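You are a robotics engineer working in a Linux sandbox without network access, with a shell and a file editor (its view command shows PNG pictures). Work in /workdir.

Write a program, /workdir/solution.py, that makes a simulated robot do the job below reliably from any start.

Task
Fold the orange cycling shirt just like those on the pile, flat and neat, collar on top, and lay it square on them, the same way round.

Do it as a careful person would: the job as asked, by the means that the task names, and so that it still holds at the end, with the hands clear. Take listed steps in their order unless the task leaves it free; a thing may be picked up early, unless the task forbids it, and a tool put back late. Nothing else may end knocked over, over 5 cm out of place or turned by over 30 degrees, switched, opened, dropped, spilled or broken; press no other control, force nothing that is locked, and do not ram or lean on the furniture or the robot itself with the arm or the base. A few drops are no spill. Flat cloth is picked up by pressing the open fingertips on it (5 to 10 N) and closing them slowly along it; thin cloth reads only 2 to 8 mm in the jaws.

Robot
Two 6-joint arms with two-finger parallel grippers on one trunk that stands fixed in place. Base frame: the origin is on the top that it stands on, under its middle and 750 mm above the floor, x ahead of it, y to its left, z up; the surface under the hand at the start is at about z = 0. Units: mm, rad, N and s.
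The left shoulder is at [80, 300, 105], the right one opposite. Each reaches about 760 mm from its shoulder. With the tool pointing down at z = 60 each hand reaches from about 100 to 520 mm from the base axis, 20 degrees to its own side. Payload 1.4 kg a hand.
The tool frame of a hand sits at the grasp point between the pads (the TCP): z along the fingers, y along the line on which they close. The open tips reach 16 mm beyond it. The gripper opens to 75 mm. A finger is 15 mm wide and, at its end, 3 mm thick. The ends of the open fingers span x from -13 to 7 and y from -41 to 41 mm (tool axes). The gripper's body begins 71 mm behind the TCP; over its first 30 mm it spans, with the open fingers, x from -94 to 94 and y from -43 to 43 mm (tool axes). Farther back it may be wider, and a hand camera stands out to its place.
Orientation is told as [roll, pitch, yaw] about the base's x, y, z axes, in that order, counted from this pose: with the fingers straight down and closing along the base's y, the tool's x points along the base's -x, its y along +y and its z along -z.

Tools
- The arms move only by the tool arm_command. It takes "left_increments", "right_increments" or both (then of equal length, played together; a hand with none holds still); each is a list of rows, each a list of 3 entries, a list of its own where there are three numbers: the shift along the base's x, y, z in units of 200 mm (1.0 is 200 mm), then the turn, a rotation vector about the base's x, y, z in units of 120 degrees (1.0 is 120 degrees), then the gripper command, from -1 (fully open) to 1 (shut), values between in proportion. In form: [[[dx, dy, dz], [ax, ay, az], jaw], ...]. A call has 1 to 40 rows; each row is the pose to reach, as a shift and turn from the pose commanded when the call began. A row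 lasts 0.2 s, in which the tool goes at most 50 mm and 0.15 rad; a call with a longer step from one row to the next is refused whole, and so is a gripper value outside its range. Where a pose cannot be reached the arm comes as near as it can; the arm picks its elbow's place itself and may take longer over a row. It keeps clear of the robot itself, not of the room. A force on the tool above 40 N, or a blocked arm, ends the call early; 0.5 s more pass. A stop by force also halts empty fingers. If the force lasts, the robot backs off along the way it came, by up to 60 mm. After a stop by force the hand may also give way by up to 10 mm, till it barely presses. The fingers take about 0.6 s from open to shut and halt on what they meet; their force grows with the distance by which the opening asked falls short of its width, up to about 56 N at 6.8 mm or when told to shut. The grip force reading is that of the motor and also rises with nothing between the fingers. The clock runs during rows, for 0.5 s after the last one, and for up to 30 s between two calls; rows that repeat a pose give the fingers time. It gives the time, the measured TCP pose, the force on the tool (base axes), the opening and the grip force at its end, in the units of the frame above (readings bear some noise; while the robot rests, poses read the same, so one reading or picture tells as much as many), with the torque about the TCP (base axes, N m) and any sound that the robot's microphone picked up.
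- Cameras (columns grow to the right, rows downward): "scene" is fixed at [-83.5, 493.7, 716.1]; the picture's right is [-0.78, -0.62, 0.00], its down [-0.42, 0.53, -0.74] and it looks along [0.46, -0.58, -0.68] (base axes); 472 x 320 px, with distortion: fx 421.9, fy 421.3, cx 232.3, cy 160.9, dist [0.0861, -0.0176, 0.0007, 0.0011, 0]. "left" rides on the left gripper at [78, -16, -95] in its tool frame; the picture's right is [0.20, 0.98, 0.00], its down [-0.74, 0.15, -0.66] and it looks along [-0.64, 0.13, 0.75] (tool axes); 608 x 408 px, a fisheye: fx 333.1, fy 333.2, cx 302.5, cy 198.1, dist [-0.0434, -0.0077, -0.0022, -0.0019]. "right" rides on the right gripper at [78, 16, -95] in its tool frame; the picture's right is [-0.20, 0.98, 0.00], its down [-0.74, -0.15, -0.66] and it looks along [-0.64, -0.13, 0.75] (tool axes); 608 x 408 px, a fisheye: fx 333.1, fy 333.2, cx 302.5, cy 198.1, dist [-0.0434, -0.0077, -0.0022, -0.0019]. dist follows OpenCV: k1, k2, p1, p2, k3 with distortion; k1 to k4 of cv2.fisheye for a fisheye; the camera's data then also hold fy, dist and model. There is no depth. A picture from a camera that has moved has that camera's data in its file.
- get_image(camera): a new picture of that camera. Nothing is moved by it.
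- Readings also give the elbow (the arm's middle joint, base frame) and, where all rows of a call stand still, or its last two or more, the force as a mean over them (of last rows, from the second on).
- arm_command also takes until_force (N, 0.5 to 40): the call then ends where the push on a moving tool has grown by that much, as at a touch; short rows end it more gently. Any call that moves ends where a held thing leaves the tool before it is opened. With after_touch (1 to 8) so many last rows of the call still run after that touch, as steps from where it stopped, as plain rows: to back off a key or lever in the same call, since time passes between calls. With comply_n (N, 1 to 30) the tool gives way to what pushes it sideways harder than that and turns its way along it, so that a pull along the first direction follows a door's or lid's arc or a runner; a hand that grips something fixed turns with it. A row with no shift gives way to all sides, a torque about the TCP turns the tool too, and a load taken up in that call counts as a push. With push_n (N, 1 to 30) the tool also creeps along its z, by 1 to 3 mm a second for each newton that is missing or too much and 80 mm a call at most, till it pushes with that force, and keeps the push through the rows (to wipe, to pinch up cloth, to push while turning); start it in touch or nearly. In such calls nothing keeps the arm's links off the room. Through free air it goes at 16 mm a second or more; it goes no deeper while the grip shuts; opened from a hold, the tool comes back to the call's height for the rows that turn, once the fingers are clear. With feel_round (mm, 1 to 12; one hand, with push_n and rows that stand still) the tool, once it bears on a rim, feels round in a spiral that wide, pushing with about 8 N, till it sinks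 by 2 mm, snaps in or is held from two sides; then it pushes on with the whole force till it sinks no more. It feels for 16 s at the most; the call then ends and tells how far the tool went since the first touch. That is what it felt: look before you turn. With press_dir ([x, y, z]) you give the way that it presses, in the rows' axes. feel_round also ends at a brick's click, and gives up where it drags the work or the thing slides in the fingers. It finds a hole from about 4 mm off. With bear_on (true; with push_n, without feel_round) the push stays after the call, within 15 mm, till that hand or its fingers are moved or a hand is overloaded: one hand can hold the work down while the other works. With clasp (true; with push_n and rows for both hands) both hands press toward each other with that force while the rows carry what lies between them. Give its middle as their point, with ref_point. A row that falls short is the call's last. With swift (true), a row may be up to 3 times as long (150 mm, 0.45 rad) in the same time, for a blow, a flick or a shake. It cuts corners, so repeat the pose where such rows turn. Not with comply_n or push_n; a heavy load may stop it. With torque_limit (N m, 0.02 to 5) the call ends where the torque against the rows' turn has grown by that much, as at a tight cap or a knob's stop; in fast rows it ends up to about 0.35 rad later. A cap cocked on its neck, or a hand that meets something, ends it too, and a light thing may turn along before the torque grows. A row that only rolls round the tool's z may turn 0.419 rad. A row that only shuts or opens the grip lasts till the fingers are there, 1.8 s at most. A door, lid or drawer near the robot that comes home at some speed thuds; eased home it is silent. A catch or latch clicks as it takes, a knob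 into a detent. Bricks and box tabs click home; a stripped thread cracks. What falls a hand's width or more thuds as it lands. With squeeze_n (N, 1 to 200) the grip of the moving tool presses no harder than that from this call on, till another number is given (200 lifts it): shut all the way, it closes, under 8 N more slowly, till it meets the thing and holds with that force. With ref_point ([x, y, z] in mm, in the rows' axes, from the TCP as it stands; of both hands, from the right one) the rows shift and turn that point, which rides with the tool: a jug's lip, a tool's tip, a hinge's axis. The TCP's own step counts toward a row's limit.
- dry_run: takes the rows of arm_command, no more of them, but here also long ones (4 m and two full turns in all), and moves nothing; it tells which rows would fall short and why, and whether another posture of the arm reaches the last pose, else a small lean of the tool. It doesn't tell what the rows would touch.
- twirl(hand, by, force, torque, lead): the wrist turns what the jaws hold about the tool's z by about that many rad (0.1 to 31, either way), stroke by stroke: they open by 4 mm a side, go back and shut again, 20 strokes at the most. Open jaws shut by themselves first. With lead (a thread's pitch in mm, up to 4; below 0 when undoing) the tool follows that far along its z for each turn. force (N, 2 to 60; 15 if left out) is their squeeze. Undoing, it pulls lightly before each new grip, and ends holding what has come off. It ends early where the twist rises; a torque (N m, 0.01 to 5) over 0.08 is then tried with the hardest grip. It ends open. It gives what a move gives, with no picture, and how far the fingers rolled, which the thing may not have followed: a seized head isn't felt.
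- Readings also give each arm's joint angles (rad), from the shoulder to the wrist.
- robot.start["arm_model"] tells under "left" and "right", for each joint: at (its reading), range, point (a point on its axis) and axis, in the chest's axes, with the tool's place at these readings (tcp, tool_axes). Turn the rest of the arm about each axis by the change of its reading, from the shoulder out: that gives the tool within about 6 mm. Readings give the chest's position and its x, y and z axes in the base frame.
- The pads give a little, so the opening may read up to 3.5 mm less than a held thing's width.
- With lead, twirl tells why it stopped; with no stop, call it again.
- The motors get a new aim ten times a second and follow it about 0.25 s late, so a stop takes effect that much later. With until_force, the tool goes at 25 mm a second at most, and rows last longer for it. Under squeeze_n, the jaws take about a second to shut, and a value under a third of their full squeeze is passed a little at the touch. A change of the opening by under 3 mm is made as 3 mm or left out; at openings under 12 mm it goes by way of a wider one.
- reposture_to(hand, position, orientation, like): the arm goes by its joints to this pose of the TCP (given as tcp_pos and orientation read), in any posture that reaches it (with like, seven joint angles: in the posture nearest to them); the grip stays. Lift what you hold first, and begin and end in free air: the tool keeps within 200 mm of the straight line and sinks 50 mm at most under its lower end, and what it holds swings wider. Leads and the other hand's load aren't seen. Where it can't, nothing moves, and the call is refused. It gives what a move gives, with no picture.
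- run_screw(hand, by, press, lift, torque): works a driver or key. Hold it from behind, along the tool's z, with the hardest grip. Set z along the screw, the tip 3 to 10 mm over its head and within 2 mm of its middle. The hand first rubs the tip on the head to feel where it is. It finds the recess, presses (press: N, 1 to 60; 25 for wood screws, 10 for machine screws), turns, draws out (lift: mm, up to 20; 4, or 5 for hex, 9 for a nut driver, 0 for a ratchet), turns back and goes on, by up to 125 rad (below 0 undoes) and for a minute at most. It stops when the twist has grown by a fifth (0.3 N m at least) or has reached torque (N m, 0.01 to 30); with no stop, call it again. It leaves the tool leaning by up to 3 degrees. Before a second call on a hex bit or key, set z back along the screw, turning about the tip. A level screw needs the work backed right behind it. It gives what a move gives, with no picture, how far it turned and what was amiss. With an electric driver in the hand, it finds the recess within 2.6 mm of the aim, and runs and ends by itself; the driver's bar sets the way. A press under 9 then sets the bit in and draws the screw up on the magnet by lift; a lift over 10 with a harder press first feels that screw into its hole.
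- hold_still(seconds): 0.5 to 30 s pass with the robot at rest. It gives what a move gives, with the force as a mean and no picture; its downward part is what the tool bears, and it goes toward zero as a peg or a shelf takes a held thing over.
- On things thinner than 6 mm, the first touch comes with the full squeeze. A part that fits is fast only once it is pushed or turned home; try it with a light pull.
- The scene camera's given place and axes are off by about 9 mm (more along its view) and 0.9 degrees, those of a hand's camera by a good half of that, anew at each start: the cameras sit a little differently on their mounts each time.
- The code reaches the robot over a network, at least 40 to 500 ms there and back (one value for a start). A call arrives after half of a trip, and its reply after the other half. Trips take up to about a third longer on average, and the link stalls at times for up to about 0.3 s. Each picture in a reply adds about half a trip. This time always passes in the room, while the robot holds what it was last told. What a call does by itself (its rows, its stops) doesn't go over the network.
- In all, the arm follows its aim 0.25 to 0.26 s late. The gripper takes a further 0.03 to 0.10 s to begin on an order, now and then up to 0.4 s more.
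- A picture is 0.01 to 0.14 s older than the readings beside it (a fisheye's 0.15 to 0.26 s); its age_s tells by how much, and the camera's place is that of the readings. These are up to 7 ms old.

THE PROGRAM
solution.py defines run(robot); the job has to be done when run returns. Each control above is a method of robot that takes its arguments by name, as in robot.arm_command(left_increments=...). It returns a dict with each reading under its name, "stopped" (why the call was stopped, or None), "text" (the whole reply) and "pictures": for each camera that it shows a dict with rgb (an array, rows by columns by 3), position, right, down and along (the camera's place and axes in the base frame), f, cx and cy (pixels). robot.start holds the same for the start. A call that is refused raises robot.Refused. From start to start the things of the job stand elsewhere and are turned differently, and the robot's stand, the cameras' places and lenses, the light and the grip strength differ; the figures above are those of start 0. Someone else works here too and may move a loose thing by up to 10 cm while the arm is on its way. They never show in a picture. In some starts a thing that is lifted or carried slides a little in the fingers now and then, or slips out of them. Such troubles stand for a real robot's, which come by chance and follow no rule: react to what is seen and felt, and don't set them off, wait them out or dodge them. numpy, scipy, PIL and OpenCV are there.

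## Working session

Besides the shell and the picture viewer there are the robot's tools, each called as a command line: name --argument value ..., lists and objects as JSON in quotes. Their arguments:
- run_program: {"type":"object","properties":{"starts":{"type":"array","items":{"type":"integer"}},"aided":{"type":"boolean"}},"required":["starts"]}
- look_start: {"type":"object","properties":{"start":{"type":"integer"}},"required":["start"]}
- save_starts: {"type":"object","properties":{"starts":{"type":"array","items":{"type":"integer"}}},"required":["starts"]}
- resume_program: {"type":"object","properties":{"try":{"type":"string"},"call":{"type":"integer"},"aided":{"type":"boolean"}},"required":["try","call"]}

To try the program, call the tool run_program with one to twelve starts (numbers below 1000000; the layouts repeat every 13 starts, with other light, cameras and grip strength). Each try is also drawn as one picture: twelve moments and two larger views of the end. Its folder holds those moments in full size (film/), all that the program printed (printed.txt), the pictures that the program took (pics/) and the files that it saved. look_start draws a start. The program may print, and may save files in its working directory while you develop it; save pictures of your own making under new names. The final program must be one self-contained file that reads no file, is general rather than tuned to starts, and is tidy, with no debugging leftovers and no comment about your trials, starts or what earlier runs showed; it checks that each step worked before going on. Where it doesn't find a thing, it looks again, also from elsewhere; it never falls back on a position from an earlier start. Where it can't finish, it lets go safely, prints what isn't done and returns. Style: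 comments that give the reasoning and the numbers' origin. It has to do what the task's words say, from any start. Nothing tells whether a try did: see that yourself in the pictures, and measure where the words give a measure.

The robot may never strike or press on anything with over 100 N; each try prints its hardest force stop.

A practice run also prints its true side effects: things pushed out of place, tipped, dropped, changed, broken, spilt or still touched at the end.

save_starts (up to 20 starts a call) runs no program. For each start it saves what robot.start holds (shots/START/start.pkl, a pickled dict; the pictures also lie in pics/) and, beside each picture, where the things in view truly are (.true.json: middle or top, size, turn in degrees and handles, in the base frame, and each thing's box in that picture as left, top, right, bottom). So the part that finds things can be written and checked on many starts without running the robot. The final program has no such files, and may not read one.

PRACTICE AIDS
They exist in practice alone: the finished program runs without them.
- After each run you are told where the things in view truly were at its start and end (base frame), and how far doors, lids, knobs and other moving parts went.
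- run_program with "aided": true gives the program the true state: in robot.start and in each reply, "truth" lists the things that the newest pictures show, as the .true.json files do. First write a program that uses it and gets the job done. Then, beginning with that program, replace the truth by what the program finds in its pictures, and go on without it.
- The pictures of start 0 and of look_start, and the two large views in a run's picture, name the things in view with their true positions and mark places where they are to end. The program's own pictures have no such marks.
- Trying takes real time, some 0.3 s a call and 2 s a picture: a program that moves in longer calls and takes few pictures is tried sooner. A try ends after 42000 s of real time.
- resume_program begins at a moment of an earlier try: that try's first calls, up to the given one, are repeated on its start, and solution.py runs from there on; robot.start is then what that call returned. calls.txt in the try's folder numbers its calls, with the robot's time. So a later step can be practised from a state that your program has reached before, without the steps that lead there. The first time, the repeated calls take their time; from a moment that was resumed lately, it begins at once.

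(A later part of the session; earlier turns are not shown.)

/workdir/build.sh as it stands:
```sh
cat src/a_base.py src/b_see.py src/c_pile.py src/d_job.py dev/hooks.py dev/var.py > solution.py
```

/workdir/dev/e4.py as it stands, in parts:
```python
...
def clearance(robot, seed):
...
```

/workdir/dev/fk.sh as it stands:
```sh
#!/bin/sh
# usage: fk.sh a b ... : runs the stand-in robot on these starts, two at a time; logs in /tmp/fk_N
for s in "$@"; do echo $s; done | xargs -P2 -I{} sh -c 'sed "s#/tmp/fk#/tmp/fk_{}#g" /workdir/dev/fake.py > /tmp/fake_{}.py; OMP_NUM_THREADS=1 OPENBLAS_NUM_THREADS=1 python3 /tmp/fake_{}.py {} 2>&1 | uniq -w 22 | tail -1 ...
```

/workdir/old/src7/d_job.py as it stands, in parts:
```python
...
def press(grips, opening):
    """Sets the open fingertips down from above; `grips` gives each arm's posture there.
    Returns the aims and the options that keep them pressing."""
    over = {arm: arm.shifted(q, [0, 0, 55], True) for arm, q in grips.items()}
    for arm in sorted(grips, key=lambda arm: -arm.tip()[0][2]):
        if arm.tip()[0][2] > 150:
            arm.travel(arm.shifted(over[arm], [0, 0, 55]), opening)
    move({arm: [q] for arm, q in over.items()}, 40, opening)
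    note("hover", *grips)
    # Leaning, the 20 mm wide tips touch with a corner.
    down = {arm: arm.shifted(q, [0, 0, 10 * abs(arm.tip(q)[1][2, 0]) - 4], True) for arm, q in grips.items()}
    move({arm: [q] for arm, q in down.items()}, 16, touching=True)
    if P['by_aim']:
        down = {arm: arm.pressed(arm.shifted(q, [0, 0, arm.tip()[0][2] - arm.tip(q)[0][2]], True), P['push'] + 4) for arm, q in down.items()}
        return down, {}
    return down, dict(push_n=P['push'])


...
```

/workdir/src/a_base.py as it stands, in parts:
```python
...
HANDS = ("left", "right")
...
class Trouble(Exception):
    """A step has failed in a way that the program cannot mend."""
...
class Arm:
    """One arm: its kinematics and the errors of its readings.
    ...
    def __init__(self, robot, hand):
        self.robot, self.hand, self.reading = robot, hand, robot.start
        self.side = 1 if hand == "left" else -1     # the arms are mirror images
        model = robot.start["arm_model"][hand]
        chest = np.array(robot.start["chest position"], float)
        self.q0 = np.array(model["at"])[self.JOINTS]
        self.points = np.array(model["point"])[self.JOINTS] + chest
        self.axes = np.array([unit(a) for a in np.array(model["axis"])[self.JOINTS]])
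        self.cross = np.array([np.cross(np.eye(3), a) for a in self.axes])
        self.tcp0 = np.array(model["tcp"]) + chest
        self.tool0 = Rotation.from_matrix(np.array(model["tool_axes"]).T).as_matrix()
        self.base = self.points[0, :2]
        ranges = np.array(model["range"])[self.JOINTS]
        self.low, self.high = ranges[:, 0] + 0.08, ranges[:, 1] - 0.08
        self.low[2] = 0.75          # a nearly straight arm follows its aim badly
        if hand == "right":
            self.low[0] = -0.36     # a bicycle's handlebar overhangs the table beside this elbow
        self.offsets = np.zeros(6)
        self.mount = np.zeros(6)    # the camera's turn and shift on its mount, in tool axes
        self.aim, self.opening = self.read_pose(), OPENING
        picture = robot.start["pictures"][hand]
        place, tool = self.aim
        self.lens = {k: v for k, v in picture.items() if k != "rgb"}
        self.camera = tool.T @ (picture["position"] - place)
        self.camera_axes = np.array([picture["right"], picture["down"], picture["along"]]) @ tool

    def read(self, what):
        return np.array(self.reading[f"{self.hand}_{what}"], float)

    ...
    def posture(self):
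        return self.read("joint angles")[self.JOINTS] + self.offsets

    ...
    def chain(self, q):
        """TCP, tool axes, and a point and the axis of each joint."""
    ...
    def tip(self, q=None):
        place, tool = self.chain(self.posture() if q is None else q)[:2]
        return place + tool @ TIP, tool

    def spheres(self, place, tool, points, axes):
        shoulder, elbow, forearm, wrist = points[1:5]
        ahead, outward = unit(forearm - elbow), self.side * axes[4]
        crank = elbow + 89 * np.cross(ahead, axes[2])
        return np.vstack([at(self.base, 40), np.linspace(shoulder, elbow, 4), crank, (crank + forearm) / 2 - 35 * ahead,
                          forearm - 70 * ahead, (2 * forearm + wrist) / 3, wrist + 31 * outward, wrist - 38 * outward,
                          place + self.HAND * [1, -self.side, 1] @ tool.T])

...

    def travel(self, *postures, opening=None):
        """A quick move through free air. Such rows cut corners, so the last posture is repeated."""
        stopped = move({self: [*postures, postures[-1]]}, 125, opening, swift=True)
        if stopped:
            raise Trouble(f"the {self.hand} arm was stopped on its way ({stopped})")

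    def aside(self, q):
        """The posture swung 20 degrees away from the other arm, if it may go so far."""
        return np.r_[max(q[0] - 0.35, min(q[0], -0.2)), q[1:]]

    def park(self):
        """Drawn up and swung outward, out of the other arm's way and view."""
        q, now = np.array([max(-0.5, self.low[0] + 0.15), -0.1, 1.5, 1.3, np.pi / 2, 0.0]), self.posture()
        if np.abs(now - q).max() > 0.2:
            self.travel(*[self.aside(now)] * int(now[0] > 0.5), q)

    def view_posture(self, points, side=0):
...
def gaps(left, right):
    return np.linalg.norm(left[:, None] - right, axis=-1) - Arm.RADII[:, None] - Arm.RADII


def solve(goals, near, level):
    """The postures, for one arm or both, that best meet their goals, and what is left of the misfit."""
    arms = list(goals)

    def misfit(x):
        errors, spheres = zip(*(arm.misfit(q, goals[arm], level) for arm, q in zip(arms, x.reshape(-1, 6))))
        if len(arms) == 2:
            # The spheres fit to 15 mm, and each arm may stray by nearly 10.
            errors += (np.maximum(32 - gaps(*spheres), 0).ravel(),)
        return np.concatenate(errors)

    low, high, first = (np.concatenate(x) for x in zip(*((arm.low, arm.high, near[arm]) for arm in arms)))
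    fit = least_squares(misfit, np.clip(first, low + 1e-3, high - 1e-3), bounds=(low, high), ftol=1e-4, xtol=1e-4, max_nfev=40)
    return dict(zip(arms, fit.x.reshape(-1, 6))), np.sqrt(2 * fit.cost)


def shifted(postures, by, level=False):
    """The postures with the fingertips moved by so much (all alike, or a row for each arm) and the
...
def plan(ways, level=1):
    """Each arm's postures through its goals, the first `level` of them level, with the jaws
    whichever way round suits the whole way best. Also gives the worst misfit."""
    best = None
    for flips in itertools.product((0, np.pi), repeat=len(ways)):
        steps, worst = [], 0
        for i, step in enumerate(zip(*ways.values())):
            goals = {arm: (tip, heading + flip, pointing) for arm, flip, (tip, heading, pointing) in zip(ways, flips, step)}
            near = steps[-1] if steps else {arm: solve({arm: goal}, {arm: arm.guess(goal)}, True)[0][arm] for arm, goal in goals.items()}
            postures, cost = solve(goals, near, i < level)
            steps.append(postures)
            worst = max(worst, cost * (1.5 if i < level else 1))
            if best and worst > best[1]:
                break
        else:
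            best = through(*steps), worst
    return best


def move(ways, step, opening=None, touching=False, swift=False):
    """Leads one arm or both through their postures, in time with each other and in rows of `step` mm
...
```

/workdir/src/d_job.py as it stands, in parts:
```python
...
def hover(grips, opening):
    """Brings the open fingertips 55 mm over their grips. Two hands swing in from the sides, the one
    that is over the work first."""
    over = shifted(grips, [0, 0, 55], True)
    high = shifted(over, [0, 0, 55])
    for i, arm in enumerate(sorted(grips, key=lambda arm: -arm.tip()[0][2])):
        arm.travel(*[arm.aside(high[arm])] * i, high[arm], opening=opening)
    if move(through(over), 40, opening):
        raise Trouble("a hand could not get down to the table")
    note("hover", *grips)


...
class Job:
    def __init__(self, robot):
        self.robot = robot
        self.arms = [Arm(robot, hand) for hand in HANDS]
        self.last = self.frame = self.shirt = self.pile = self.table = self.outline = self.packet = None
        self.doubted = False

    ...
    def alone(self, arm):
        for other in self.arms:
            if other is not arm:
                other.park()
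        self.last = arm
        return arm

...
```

```bash
cd /workdir && python3 - <<'E'
import re
p='src/a_base.py'; s=open(p).read()
s=s.replace('''            errors += (np.maximum(32 - gaps(*spheres), 0).ravel(),)
''','''            # Staying near the last postures keeps the way from there clear as well.
            errors += (np.maximum(32 - gaps(*spheres), 0).ravel(), steady * (x - first))
''')
s=s.replace("def solve(goals, near, level):","def solve(goals, near, level, steady=12):")
s=s.replace("postures, cost = solve(goals, near, i < level)","postures, cost = solve(goals, near, i < level, 12 if steps else 0)")
s=s.replace('''    def travel(self, *postures, opening=None):
        """A quick move through free air. Such rows cut corners, so the last posture is repeated."""
        stopped = move({self: [*postures, postures[-1]]}, 125, opening, swift=True)
        if stopped:
            raise Trouble(f"the {self.hand} arm was stopped on its way ({stopped})")

    def aside(self, q):
        """The posture swung 20 degrees away from the other arm, if it may go so far."""
        return np.r_[max(q[0] - 0.35, min(q[0], -0.2)), q[1:]]
''','''    def clearance(self, way):
        """The least gap to the other arm, as that stands now, on a way through these postures."""
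        other = self.other.spheres(*self.other.chain(self.other.posture()))
        return min(gaps(self.spheres(*self.chain(q)), other).min()
                   for a, b in zip(way, way[1:]) for q in np.linspace(a, b, 13)[1:])

    def travel(self, goal, opening=None):
        """A quick move through free air: straight, or else round the other arm by the best of some
        detours, outward or upward. Such rows cut corners, so the last posture is repeated."""
        now = self.posture()
        ways = [[now, goal]]
        if self.clearance(ways[0]) < 30:
            for q in (now, goal):
                swung = np.r_[max(q[0] - 0.35, min(q[0], -0.2)), q[1:]]
                moved = [shifted({self: q}, [x, self.side * y, z])[self] for x, y, z in ((0, 70, 30), (60, 50, 30), (0, 40, 90))]
                ways += [[now, via, goal] for via in [swung] + moved]
        way = max(ways, key=lambda way: min(self.clearance(way), 30))
        stopped = move({self: way[1:] + [goal]}, 125, opening, swift=True)
        if stopped:
            raise Trouble(f"the {self.hand} arm was stopped on its way ({stopped})")
''')
s=s.replace('''        q, now = np.array([max(-0.5, self.low[0] + 0.15), -0.1, 1.5, 1.3, np.pi / 2, 0.0]), self.posture()
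        if np.abs(now - q).max() > 0.2:
            self.travel(*[self.aside(now)] * int(now[0] > 0.5), q)
''','''        q = np.array([max(-0.5, self.low[0] + 0.15), -0.1, 1.5, 1.3, np.pi / 2, 0.0])
        if np.abs(self.posture() - q).max() > 0.2:
            self.travel(q)
''')
s=s.replace("self.robot, self.hand, self.reading = robot, hand, robot.start","self.robot, self.hand, self.reading, self.other = robot, hand, robot.start, None")
open(p,'w').write(s)
p='src/d_job.py'; s=open(p).read()
s=s.replace('''    for i, arm in enumerate(sorted(grips, key=lambda arm: -arm.tip()[0][2])):
        arm.travel(*[arm.aside(high[arm])] * i, high[arm], opening=opening)
''','''    for arm in sorted(grips, key=lambda arm: -arm.tip()[0][2]):
        arm.travel(high[arm], opening=opening)
''')
s=s.replace('''        self.arms = [Arm(robot, hand) for hand in HANDS]
''','''        left, right = self.arms = [Arm(robot, hand) for hand in HANDS]
        left.other, right.other = right, left
''')
s=s.replace('''        for other in self.arms:
            if other is not arm:
                other.park()
        self.last = arm''','''        arm.other.park()
        self.last = arm''')
s=s.replace("Two hands swing in from the sides, the one\n    that is over the work first.","Of two hands, the one that is high\n    over the work goes first.")
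open(p,'w').write(s)
E
sh build.sh && time sh dev/fk.sh 1 10 0 5 7 12 2 8
```

```text
start 10 sim 195 cpu 23.8 r0.0 r7.7 r3.2 r7.4 r14.1 GOAL [ 410. -160.] 210.0 113.35 r0.0 lr15.9
   !!! arms close 14 fold_in_half 15 22 False
   !!! arms close 9 fold_in_half 16 22 False
   !!! arms close 17 fold_in_half 17 22 False
start 1 sim 253 cpu 36.4 l6.5 l2.1 l2.9 l4.2 lr13.8 GOAL [  3. 160.   1.] [330.23 345.31] 20.31 40.0 l1.9 GOAL [  3. 180.  -1.] [377.2  172.02] 10.07 10.5 l0.0 GOAL [390. -80.] 190.0 132.1 r0.0 lr39.6 GOAL [  1. 180.   1.] [330.2  345.82] 20.51 41.0 l6.6 GOAL [  1. 160.  -1.] [286.56 499.57] 11.25 10.22 l0.0
start 0 sim 243 cpu 23.9 l1.2 r0.0 r11.6 r2.9 lr12.9 GOAL [ 0. 60.  0.] [395.22 421.22] -27.0 31.0 l0.0 GOAL [  3. 160.   0.] [323.71 278.67] -26.97 8.0 l11.4 GOAL [390. -20.] 150.0 63.22 l0.0 lr25.2 GOAL [  1. 160.   0.] [396.59 421.8 ] -26.91 32.56 l0.0 GOAL [ 2. 60.  0.] [342.58 449.13] -26.95 4.13 l13.7
   !!! arms close 18 lay 3 18 False
start 5 sim 223 cpu 27.3 r1.7 r0.0 r16.4 r16.3 r0.0 lr16.4 GOAL [ 410. -160.] 210.0 113.49 r0.0 lr15.6
start 7 sim 284 cpu 34.1 l3.5 l3.4 l5.6 r2.6 r2.6 r8.5 lr13.7 GOAL [  0. 120.   0.] [390.54 429.43] -24.02 34.0 l0.0 GOAL [  3. 160.   0.] [324.67 283.12] -23.99 8.0 l10.6 GOAL [390. -20.] 155.0 67.06 l0.0 lr26.4 GOAL [  1. 160.   0.] [388.97 429.43] -23.93 35.8 l0.0 GOAL [  2. 120.   0.] [278.97 478.07] -23.98 8.04 l13.4
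start 12 sim 207 cpu 26.7 r0.0 r3.4 r0.0 r5.1 GOAL [ 410. -210.] 50.0 235.3 r0.0 lr16.5 GOAL [ 410. -160.] 210.0 113.79 r0.0 lr15.7
start 2 sim 233 cpu 28.2 l0.6 l6.8 r0.2 r8.0 lr11.2 GOAL [  3. 220.  -4.] [344.2  268.91] -19.32 17.0 l0.0 GOAL [390. -20.] 160.0 72.6 l0.0 lr23.2 GOAL [  1. 220.   4.] [321.98 481.26] 31.13 17.67 l0.0
start 8 sim 241 cpu 26.5 l1.9 l1.9 l4.8 r3.1 r3.2 r2.1 r10.4 GOAL [  3. 100.  -3.] [314.85 303.84] -21.08 13.42 l0.8 GOAL [390. -20.] 160.0 72.71 l0.0 lr27.0 GOAL [  1. 100.   3.] [335.38 402.09] -3.76 11.11 l0.0
real	2m1.561s
user	3m50.186s
sys	0m2.354s
```

run_program --starts '[0,1,2,3,7,8,9,4,5,6,10,12]' --aided true

```text
start 0: the program ran to its end; ended at 290 s after 159 calls; force stops 0; side effects: none; picture: runs/012_start0/film.png
truly, at the start (base frame, mm): orange cycling shirt middle [280.0, -11.0, 2.0], its own corners (two of the hem, then the upper outer ends) [[526.0, 133.0, 2.0], [495.0, -199.0, 2.0], [143.0, -252.0, 3.0], [189.0, 251.0, 3.0]], the middle of its top edge [78.0, 8.0, 2.0], 100% lying open; folded blue shirt middle [341.0, 448.0, 31.0], turned 63.0 degrees; folded yellow shirt middle [337.0, 455.0, 10.0], turned 60.0 degrees
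truly, at the end (base frame, mm): orange cycling shirt middle [371.0, 432.0, 53.0], its own corners (two of the hem, then the upper outer ends) [[261.0, 395.0, 43.0], [344.0, 551.0, 10.0], [314.0, 441.0, 47.0], [370.0, 497.0, 51.0]], the middle of its top edge [280.0, 469.0, 59.0], 28% lying open; folded blue shirt middle [346.0, 437.0, 31.0], turned 62.0 degrees; folded yellow shirt middle [342.0, 441.0, 10.0], turned 61.0 degrees

start 1: the program ran to its end; ended at 318 s after 151 calls; force stops 0; side effects: none; picture: runs/012_start1/film.png
truly, at the start (base frame, mm): orange cycling shirt middle [297.0, 34.0, 2.0], its own corners (two of the hem, then the upper outer ends) [[529.0, 200.0, 2.0], [528.0, -133.0, 2.0], [182.0, -218.0, 3.0], [183.0, 287.0, 3.0]], the middle of its top edge [94.0, 34.0, 2.0], 100% lying open; folded blue shirt middle [287.0, 499.0, 31.0], turned 101.0 degrees; folded yellow shirt middle [273.0, 498.0, 10.0], turned 99.0 degrees
truly, at the end (base frame, mm): orange cycling shirt middle [302.0, 499.0, 55.0], its own corners (two of the hem, then the upper outer ends) [[292.0, 397.0, 21.0], [227.0, 575.0, 5.0], [261.0, 437.0, 43.0], [224.0, 515.0, 54.0]], the middle of its top edge [184.0, 465.0, 43.0], 33% lying open; folded blue shirt middle [288.0, 490.0, 31.0], turned 104.0 degrees; folded yellow shirt middle [276.0, 483.0, 10.0], turned 101.0 degrees
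truly, parts that move: olive e-bike rear brake lever turns from 0 (shut) to 24 (open) degrees: -0 at the start, -0 to -0 on the way, -0 at the end

start 2: the program ran to its end; ended at 352 s after 166 calls; force stops 0; side effects: none; picture: runs/012_start2/film.png
truly, at the start (base frame, mm): orange cycling shirt middle [274.0, -3.0, 2.0], its own corners (two of the hem, then the upper outer ends) [[509.0, 159.0, 2.0], [502.0, -174.0, 2.0], [154.0, -253.0, 3.0], [164.0, 252.0, 3.0]], the middle of its top edge [71.0, 1.0, 2.0], 100% lying open; folded blue shirt middle [323.0, 481.0, 31.0], turned 121.0 degrees; folded yellow shirt middle [310.0, 486.0, 10.0], turned 118.0 degrees
truly, at the end (base frame, mm): orange cycling shirt middle [341.0, 482.0, 54.0], its own corners (two of the hem, then the upper outer ends) [[276.0, 389.0, 46.0], [202.0, 505.0, 44.0], [312.0, 429.0, 52.0], [307.0, 462.0, 53.0]], the middle of its top edge [248.0, 431.0, 43.0], 27% lying open; folded blue shirt middle [320.0, 462.0, 31.0], turned 121.0 degrees; folded yellow shirt middle [309.0, 463.0, 10.0], turned 118.0 degrees

start 3: the program ran to its end; ended at 291 s after 152 calls; force stops 0; side effects: shirt pile was pushed out of place; picture: runs/012_start3/film.png
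truly, at the start (base frame, mm): orange cycling shirt middle [297.0, 11.0, 2.0], its own corners (two of the hem, then the upper outer ends) [[521.0, 187.0, 2.0], [535.0, -146.0, 2.0], [193.0, -246.0, 3.0], [172.0, 258.0, 3.0]], the middle of its top edge [94.0, 2.0, 2.0], 100% lying open; folded blue shirt middle [295.0, 458.0, 31.0], turned 63.0 degrees; folded yellow shirt middle [292.0, 465.0, 10.0], turned 60.0 degrees
truly, at the end (base frame, mm): orange cycling shirt middle [364.0, -25.0, 14.0], its own corners (two of the hem, then the upper outer ends) [[208.0, -11.0, 2.0], [428.0, -13.0, 30.0], [407.0, -99.0, 20.0], [434.0, 35.0, 13.0]], the middle of its top edge [496.0, -50.0, 2.0], 29% lying open; folded blue shirt middle [333.0, 292.0, 31.0], turned 73.0 degrees; folded yellow shirt middle [322.0, 302.0, 10.0], turned 71.0 degrees
Not done: the folded shirt could not be lifted

start 7: the program ran to its end; ended at 331 s after 196 calls; force stops 0; side effects: none; picture: runs/012_start7/film.png
truly, at the start (base frame, mm): orange cycling shirt middle [278.0, -9.0, 2.0], its own corners (two of the hem, then the upper outer ends) [[511.0, 155.0, 2.0], [508.0, -178.0, 2.0], [160.0, -260.0, 3.0], [167.0, 244.0, 3.0]], the middle of its top edge [75.0, -7.0, 2.0], 100% lying open; folded blue shirt middle [282.0, 479.0, 31.0], turned 66.0 degrees; folded yellow shirt middle [277.0, 485.0, 10.0], turned 64.0 degrees
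truly, at the end (base frame, mm): orange cycling shirt middle [309.0, 474.0, 58.0], its own corners (two of the hem, then the upper outer ends) [[223.0, 466.0, 46.0], [241.0, 563.0, 44.0], [224.0, 472.0, 59.0], [285.0, 530.0, 67.0]], the middle of its top edge [206.0, 504.0, 49.0], 26% lying open; folded blue shirt middle [286.0, 474.0, 31.0], turned 66.0 degrees

start 8: the program ran to its end; ended at 247 s after 150 calls; force stops 0; side effects: none; picture: runs/012_start8/film.png
truly, at the start (base frame, mm): orange cycling shirt middle [284.0, -15.0, 2.0], its own corners (two of the hem, then the upper outer ends) [[499.0, 173.0, 2.0], [530.0, -159.0, 2.0], [193.0, -277.0, 3.0], [146.0, 226.0, 3.0]], the middle of its top edge [82.0, -34.0, 2.0], 100% lying open; folded blue shirt middle [338.0, 400.0, 31.0], turned 86.0 degrees; folded yellow shirt middle [328.0, 412.0, 10.0], turned 83.0 degrees
truly, at the end (base frame, mm): orange cycling shirt middle [364.0, 390.0, 55.0], its own corners (two of the hem, then the upper outer ends) [[315.0, 295.0, 38.0], [286.0, 485.0, 42.0], [321.0, 372.0, 50.0], [342.0, 441.0, 54.0]], the middle of its top edge [272.0, 413.0, 57.0], 25% lying open; folded blue shirt middle [338.0, 388.0, 31.0], turned 84.0 degrees; folded yellow shirt middle [328.0, 399.0, 10.0], turned 82.0 degrees

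start 9: the program ran to its end; ended at 325 s after 191 calls; force stops 0; side effects: shirt pile was pushed out of place; picture: runs/012_start9/film.png
truly, at the start (base frame, mm): orange cycling shirt middle [288.0, 51.0, 2.0], its own corners (two of the hem, then the upper outer ends) [[530.0, 202.0, 2.0], [508.0, -130.0, 2.0], [156.0, -193.0, 3.0], [190.0, 311.0, 3.0]], the middle of its top edge [86.0, 65.0, 2.0], 100% lying open; folded blue shirt middle [333.0, 397.0, 31.0], turned 85.0 degrees; folded yellow shirt middle [323.0, 410.0, 10.0], turned 83.0 degrees
truly, at the end (base frame, mm): orange cycling shirt middle [350.0, -45.0, 13.0], its own corners (two of the hem, then the upper outer ends) [[380.0, -188.0, 2.0], [459.0, 3.0, 23.0], [347.0, -112.0, 14.0], [395.0, 24.0, 12.0]], the middle of its top edge [459.0, -67.0, 2.0], 26% lying open; folded blue shirt middle [300.0, 295.0, 31.0], turned 64.0 degrees; folded yellow shirt middle [295.0, 300.0, 10.0], turned 61.0 degrees
truly, parts that move: olive e-bike rear brake lever turns from 0 (shut) to 24 (open) degrees: -0 at the start, -0 to -0 on the way, -0 at the end
Not done: the folded shirt could not be lifted

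start 4: the program ran to its end; ended at 241 s after 109 calls; force stops 0; side effects: none; picture: runs/012_start4/film.png
truly, at the start (base frame, mm): orange cycling shirt middle [429.0, -236.0, 2.0], its own corners (two of the hem, then the upper outer ends) [[448.0, 49.0, 2.0], [705.0, -163.0, 2.0], [552.0, -485.0, 3.0], [162.0, -165.0, 3.0]], the middle of its top edge [301.0, -393.0, 2.0], 100% lying open; folded blue shirt middle [285.0, 125.0, 31.0], turned 130.0 degrees; folded yellow shirt middle [269.0, 127.0, 10.0], turned 128.0 degrees
truly, at the end (base frame, mm): orange cycling shirt middle [298.0, 154.0, 53.0], its own corners (two of the hem, then the upper outer ends) [[268.0, 48.0, 43.0], [167.0, 164.0, 43.0], [295.0, 85.0, 60.0], [232.0, 182.0, 53.0]], the middle of its top edge [221.0, 77.0, 43.0], 27% lying open; folded blue shirt middle [285.0, 125.0, 31.0], turned 130.0 degrees; olive e-bike rear brake lever middle [9.0, -475.0, 332.0], turned to -0.0 degrees (shut 0.0, open 24.0); folded yellow shirt middle [269.0, 127.0, 10.0], turned 128.0 degrees
truly, parts that move: olive e-bike rear brake lever turns from 0 (shut) to 24 (open) degrees: -0 at the start, -0 to -0 on the way, -0 at the end

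start 5: the program ran to its end; ended at 330 s after 174 calls; force stops 0; side effects: none; picture: runs/012_start5/film.png
truly, at the start (base frame, mm): orange cycling shirt middle [410.0, -261.0, 2.0], its own corners (two of the hem, then the upper outer ends) [[453.0, 22.0, 2.0], [691.0, -211.0, 2.0], [510.0, -519.0, 3.0], [149.0, -166.0, 3.0]], the middle of its top edge [268.0, -405.0, 2.0], 100% lying open; folded blue shirt middle [271.0, 107.0, 31.0], turned 139.0 degrees; folded yellow shirt middle [258.0, 101.0, 10.0], turned 136.0 degrees
truly, at the end (base frame, mm): orange cycling shirt middle [293.0, 134.0, 55.0], its own corners (two of the hem, then the upper outer ends) [[281.0, 16.0, 49.0], [178.0, 97.0, 50.0], [303.0, 78.0, 53.0], [270.0, 115.0, 51.0]], the middle of its top edge [219.0, 59.0, 46.0], 27% lying open; folded blue shirt middle [271.0, 107.0, 31.0], turned 139.0 degrees; folded yellow shirt middle [258.0, 101.0, 10.0], turned 136.0 degrees
truly, parts that move: olive e-bike rear brake lever turns from 0 (shut) to 24 (open) degrees: -0 at the start, -0 to -0 on the way, -0 at the end

start 6: the program ran to its end; ended at 101 s after 51 calls; force stops 0; side effects: none; picture: runs/012_start6/film.png
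truly, at the start (base frame, mm): orange cycling shirt middle [468.0, -263.0, 2.0], its own corners (two of the hem, then the upper outer ends) [[584.0, -2.0, 2.0], [752.0, -290.0, 2.0], [497.0, -537.0, 2.0], [241.0, -103.0, 3.0]], the middle of its top edge [293.0, -365.0, 2.0], 100% lying open; folded blue shirt middle [270.0, 106.0, 31.0], turned 137.0 degrees; folded yellow shirt middle [257.0, 103.0, 10.0], turned 135.0 degrees
truly, at the end (base frame, mm): orange cycling shirt middle [480.0, -254.0, 8.0], its own corners (two of the hem, then the upper outer ends) [[630.0, -72.0, 13.0], [707.0, -307.0, 2.0], [339.0, -264.0, 23.0], [424.0, -358.0, 18.0]], the middle of its top edge [307.0, -346.0, 2.0], 52% lying open; folded blue shirt middle [270.0, 106.0, 31.0], turned 137.0 degrees; folded yellow shirt middle [257.0, 103.0, 10.0], turned 135.0 degrees; olive e-bike rear brake lever middle [9.0, -475.0, 332.0], turned to -0.0 degrees (shut 0.0, open 24.0)
truly, parts that move: olive e-bike rear brake lever turns from 0 (shut) to 24 (open) degrees: -0 at the start, -0 to -0 on the way, -0 at the end
Not done: the cloth is out of reach

start 10: the program ran to its end; ended at 108 s after 57 calls; force stops 0; side effects: none; picture: runs/012_start10/film.png
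truly, at the start (base frame, mm): orange cycling shirt middle [448.0, -278.0, 2.0], its own corners (two of the hem, then the upper outer ends) [[526.0, -3.0, 2.0], [733.0, -264.0, 2.0], [516.0, -546.0, 3.0], [202.0, -151.0, 3.0]], the middle of its top edge [290.0, -404.0, 2.0], 100% lying open; folded blue shirt middle [266.0, 142.0, 31.0], turned 139.0 degrees; folded yellow shirt middle [253.0, 136.0, 10.0], turned 136.0 degrees
truly, at the end (base frame, mm): orange cycling shirt middle [531.0, -218.0, 7.0], its own corners (two of the hem, then the upper outer ends) [[675.0, -46.0, 18.0], [753.0, -141.0, 20.0], [423.0, -254.0, 25.0], [502.0, -347.0, 11.0]], the middle of its top edge [386.0, -359.0, 2.0], 51% lying open; folded blue shirt middle [266.0, 142.0, 31.0], turned 139.0 degrees; folded yellow shirt middle [253.0, 136.0, 10.0], turned 136.0 degrees
truly, parts that move: olive e-bike rear brake lever turns from 0 (shut) to 24 (open) degrees: -0 at the start, -0 to -0 on the way, -0 at the end
Not done: the cloth is out of reach

start 12: the program ran to its end; ended at 351 s after 158 calls; force stops 1, the hardest at 40 N; side effects: none; picture: runs/012_start12/film.png
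truly, at the start (base frame, mm): orange cycling shirt middle [420.0, -245.0, 2.0], its own corners (two of the hem, then the upper outer ends) [[440.0, 39.0, 2.0], [696.0, -173.0, 2.0], [542.0, -494.0, 3.0], [153.0, -173.0, 3.0]], the middle of its top edge [291.0, -401.0, 2.0], 100% lying open; folded blue shirt middle [284.0, 119.0, 31.0], turned 134.0 degrees; folded yellow shirt middle [270.0, 119.0, 10.0], turned 132.0 degrees
truly, at the end (base frame, mm): orange cycling shirt middle [302.0, 146.0, 57.0], its own corners (two of the hem, then the upper outer ends) [[271.0, 90.0, 49.0], [221.0, 153.0, 45.0], [288.0, 83.0, 54.0], [218.0, 143.0, 53.0]], the middle of its top edge [222.0, 58.0, 43.0], 28% lying open; olive e-bike rear brake lever middle [9.0, -475.0, 332.0], turned to -0.0 degrees (shut 0.0, open 24.0); folded blue shirt middle [284.0, 120.0, 31.0], turned 135.0 degrees; folded yellow shirt middle [270.0, 119.0, 10.0], turned 132.0 degrees
truly, parts that move: olive e-bike rear brake lever turns from 0 (shut) to 24 (open) degrees: -0 at the start, -0 to -0 on the way, -0 at the end
stop plough 22 (right hand): the force on the tool passed its limit
```

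```bash
cd /workdir && ls runs/012_start0 && cat dev/mont.py && for s in 0 1 2 3 7 8 9 4 5 6 10 12; do echo "--- $s: $(grep VARIANT runs/012_start$s/log.txt | cut -c9-)"; grep -E "^(GAP|FAILED|EDGE|PACKET|STOPPED)" runs/012_start$s/log.txt | sed 's/fold_//' | tr '\n' ';' | cut -c1-700; echo; done
```

```text
calls.txt
film
film.png
log.txt
moves.pkl
pics
printed.txt
solution.py
v01_table.jpg
v02_top.jpg
v03_top.jpg
v04_top.jpg
v05_top.jpg
v06_top.jpg
v07_top.jpg
v08_fold_in_half_hoverl.jpg
v09_fold_in_half_hoverr.jpg
v10_top.jpg
v11_fold_in_half_hoverl.jpg
v12_fold_in_half_hoverr.jpg
v13_pack.jpg
v14_pack.jpg
v15_lay_pinchedl.jpg
v16_lay_pinchedr.jpg
v17_final.jpg
v18_final.jpg
v19_final.jpg
views.pkl
exec(open('/workdir/dev/viz.py').read())
# usage: mont.py run starts(comma) pattern(comma) scale [cols]
run=sys.argv[1]; starts=sys.argv[2].split(','); pats=sys.argv[3].split(','); sc=float(sys.argv[4])
rows=[]
for s in starts:
    fs=sorted(f for p in pats for f in glob.glob(f'/workdir/runs/{run}_start{s}/v*{p}.jpg'))
    rows.append([lab(cv2.resize(cv2.imread(f),None,fx=sc,fy=sc,interpolation=cv2.INTER_AREA),s+' '+os.path.basename(f)[1:-4]) for f in fs])
if len(sys.argv)>5: n=int(sys.argv[5]); ims=sum(rows,[])
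else:
    n=max(map(len,rows)); b=np.zeros((10,10,3),np.uint8); ims=sum([r+[b]*(n-len(r)) for r in rows],[])
m=tile(ims,n); cv2.imwrite('/workdir/dev/m.png',m); print(m.shape)
--- 0: {}
GAP sleeve 2.8;GAP sleeve 3.2;EDGE 1 55.76;EDGE -1 -52.33;FAILED in_half;GAP in_half 3.7 4.1;PACKET right [245.  -0.] -16.2 217.0 188.0;PACKET left [383. -18.] 160.8 195.0 192.0;GAP lay 6.2 4.6;PACKET left [343. 293.] 339.9 213.0 206.0;PACKET left [316. 299.] 341.9 215.0 207.0;PACKET left [370. 439.] 331.1 212.0 207.0;

--- 1: {'plough': 0.2, 'vh': 65, 'hem_dir': 0}
GAP sleeve 3.6;GAP sleeve 2.8;EDGE 1 19.87;EDGE -1 36.93;GAP in_half 3.1 2.8;PACKET left [188.  24.] -1.0 228.0 192.0;PACKET right [ 365. -112.] 206.9 230.0 189.0;GAP lay 5.0 3.4;PACKET left [402. 156.] 17.7 242.0 208.0;PACKET left [314. 439.] 19.8 242.0 206.0;PACKET left [298. 492.] 15.1 241.0 206.0;

--- 2: {'hem_first': (70, 7, 0), 'plough': 0, 'vh': 88}
GAP hem 1.2;FAILED hem;GAP hem 2.0;FAILED sleeve;GAP sleeve 1.2;FAILED sleeve;GAP sleeve 2.8;GAP hem 2.0;GAP sleeve 2.8;EDGE 1 9.36;EDGE -1 -10.42;GAP in_half 3.6 3.6;PACKET right [173.   3.] -4.3 201.0 183.0;PACKET left [407. -19.] 160.6 215.0 182.0;GAP lay 6.4 7.2;PACKET left [369. 281.] 342.9 217.0 185.0;PACKET left [330. 481.] 387.5 219.0 185.0;

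--- 3: {'plough': 0.8, 'vh': 65, 'hem_half': 78, 'one_hand': 56}
GAP sleeve 3.6;GAP sleeve 3.3;EDGE 1 88.15;EDGE -1 -60.89;GAP in_half 3.3;PACKET right [369.   3.] -25.6 280.0 161.0;PACKET left [384. -27.] 178.4 275.0 161.0;FAILED lay;PACKET left [384. -26.] 178.3 275.0 161.0;GAP lay 2.4 0.6;FAILED lay;PACKET left [380. -25.] 176.9 282.0 159.0;FAILED lay;PACKET left [380. -26.] 177.0 282.0 160.0;GAP lay 2.1 0.6;FAILED lay;

--- 7: {'hem_first': (14, 14, 0.7), 'plough': 0, 'vh': 88, 'hem_dir': 45}
FAILED hem;GAP hem 1.0;FAILED hem;FAILED hem;GAP hem 1.7;FAILED sleeve;GAP sleeve 3.1;FAILED hem;GAP hem 2.3;GAP sleeve 2.6;EDGE 1 -44.73;EDGE -1 42.7;GAP in_half 2.5 3.8;PACKET left [201.   5.] -1.1 215.0 174.0;PACKET left [400. -21.] 160.6 214.0 172.0;GAP lay 6.4 4.5;PACKET left [346. 307.] 339.3 229.0 178.0;PACKET left [390. 457.] 338.3 230.0 178.0;PACKET left [288. 491.] 333.7 229.0 179.0;

--- 8: {'hem_first': (45, 18, 0), 'plough': 0, 'vh': 88, 'hem_half': 80, 'one_hand': 56}
GAP hem 2.3;GAP sleeve 3.1;GAP hem 0.8;FAILED hem;FAILED hem;GAP hem 3.0;GAP sleeve 2.9;EDGE 1 -17.26;EDGE -1 15.7;GAP in_half 6.2;PACKET right [180. -17.] 6.8 193.0 182.0;PACKET left [403. -16.] 145.9 194.0 183.0;GAP lay 6.5 5.5;PACKET left [329. 279.] 333.1 205.0 196.0;PACKET left [354. 391.] 352.9 206.0 195.0;

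--- 9: {'plough': 0.45, 'plough_z': 11, 'vh': 50, 'hem_dir': 0, 'tilt': 0}
GAP sleeve 2.7;GAP sleeve 2.9;EDGE 1 15.93;EDGE -1 76.88;GAP in_half 2.4 1.4;FAILED in_half;FAILED in_half;GAP in_half 3.7 2.4;PACKET left [230.  43.] -11.3 240.0 188.0;PACKET left [396. -38.] 159.0 244.0 187.0;GAP lay 0.0 2.7;FAILED lay;PACKET left [391. -35.] 160.7 239.0 186.0;GAP lay 0.0 3.6;FAILED lay;PACKET left [381. -40.] 157.2 240.0 187.0;GAP lay 0.0 4.1;FAILED lay;PACKET left [370. -46.] 153.6 239.0 187.0;GAP lay 0.0 4.1;FAILED lay;

--- 4: {}
GAP sleeve 2.7;GAP sleeve 3.5;EDGE 1 4.77;EDGE -1 1.72;GAP in_half 3.5 3.5;PACKET right [ 346. -338.] 47.3 241.0 155.0;PACKET right [ 417. -180.] 212.8 252.0 160.0;GAP lay 3.1 5.1;PACKET left [287. 145.] 36.8 229.0 192.0;

--- 5: {'hem_first': (70, 7, 0), 'plough': 0, 'vh': 88, 'tilt': 0}
GAP hem 0.9;FAILED hem;GAP hem 2.4;FAILED sleeve;GAP sleeve 0.0;FAILED sleeve;FAILED sleeve;GAP sleeve 2.0;GAP hem 2.0;GAP sleeve 2.9;EDGE 1 -1.97;EDGE -1 18.84;GAP in_half 2.2 1.5;FAILED in_half;GAP in_half 3.1 2.0;PACKET right [ 332. -321.] 43.5 217.0 185.0;PACKET right [ 419. -177.] 193.7 224.0 181.0;GAP lay 6.6 6.8;PACKET left [296. 126.] 47.4 216.0 194.0;

--- 6: {'plough': 0.8, 'vh': 65}
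GAP sleeve 2.6;GAP sleeve 3.1;

--- 10: {'vh': 60, 'hem_half': 78, 'one_hand': 44}
GAP sleeve 3.4;GAP sleeve 3.4;EDGE 1 54.99;

--- 12: {'plough': 0.2, 'vh': 60, 'bear': 240, 'close_rows': 0}
GAP sleeve 3.1;GAP sleeve 2.4;EDGE 1 38.97;EDGE -1 1.33;GAP in_half 4.5 0.0;FAILED in_half;GAP in_half 5.2 0.0;FAILED in_half;GAP in_half 4.5 1.8;PACKET right [ 384. -281.] 53.9 226.0 167.0;PACKET right [ 409. -178.] 200.8 226.0 168.0;GAP lay 6.6 6.6;PACKET left [289. 140.] 46.5 236.0 178.0;
```

```bash
cd /workdir && python3 dev/mont.py 012 0,1,3,9,4,12 top 0.5 && cp dev/m.png dev/m1.png && python3 dev/mont.py 012 2,7,8,5 top 0.5 && cp dev/m.png dev/m2.png && python3 dev/mont.py 012 0,1,2,7,8,4,5,12,3,9 pack,final 0.45 10 && cp dev/m.png dev/m3.png
```

```text
(1572, 1728, 3)
(1048, 2112, 3)
(1040, 1950, 3)
```

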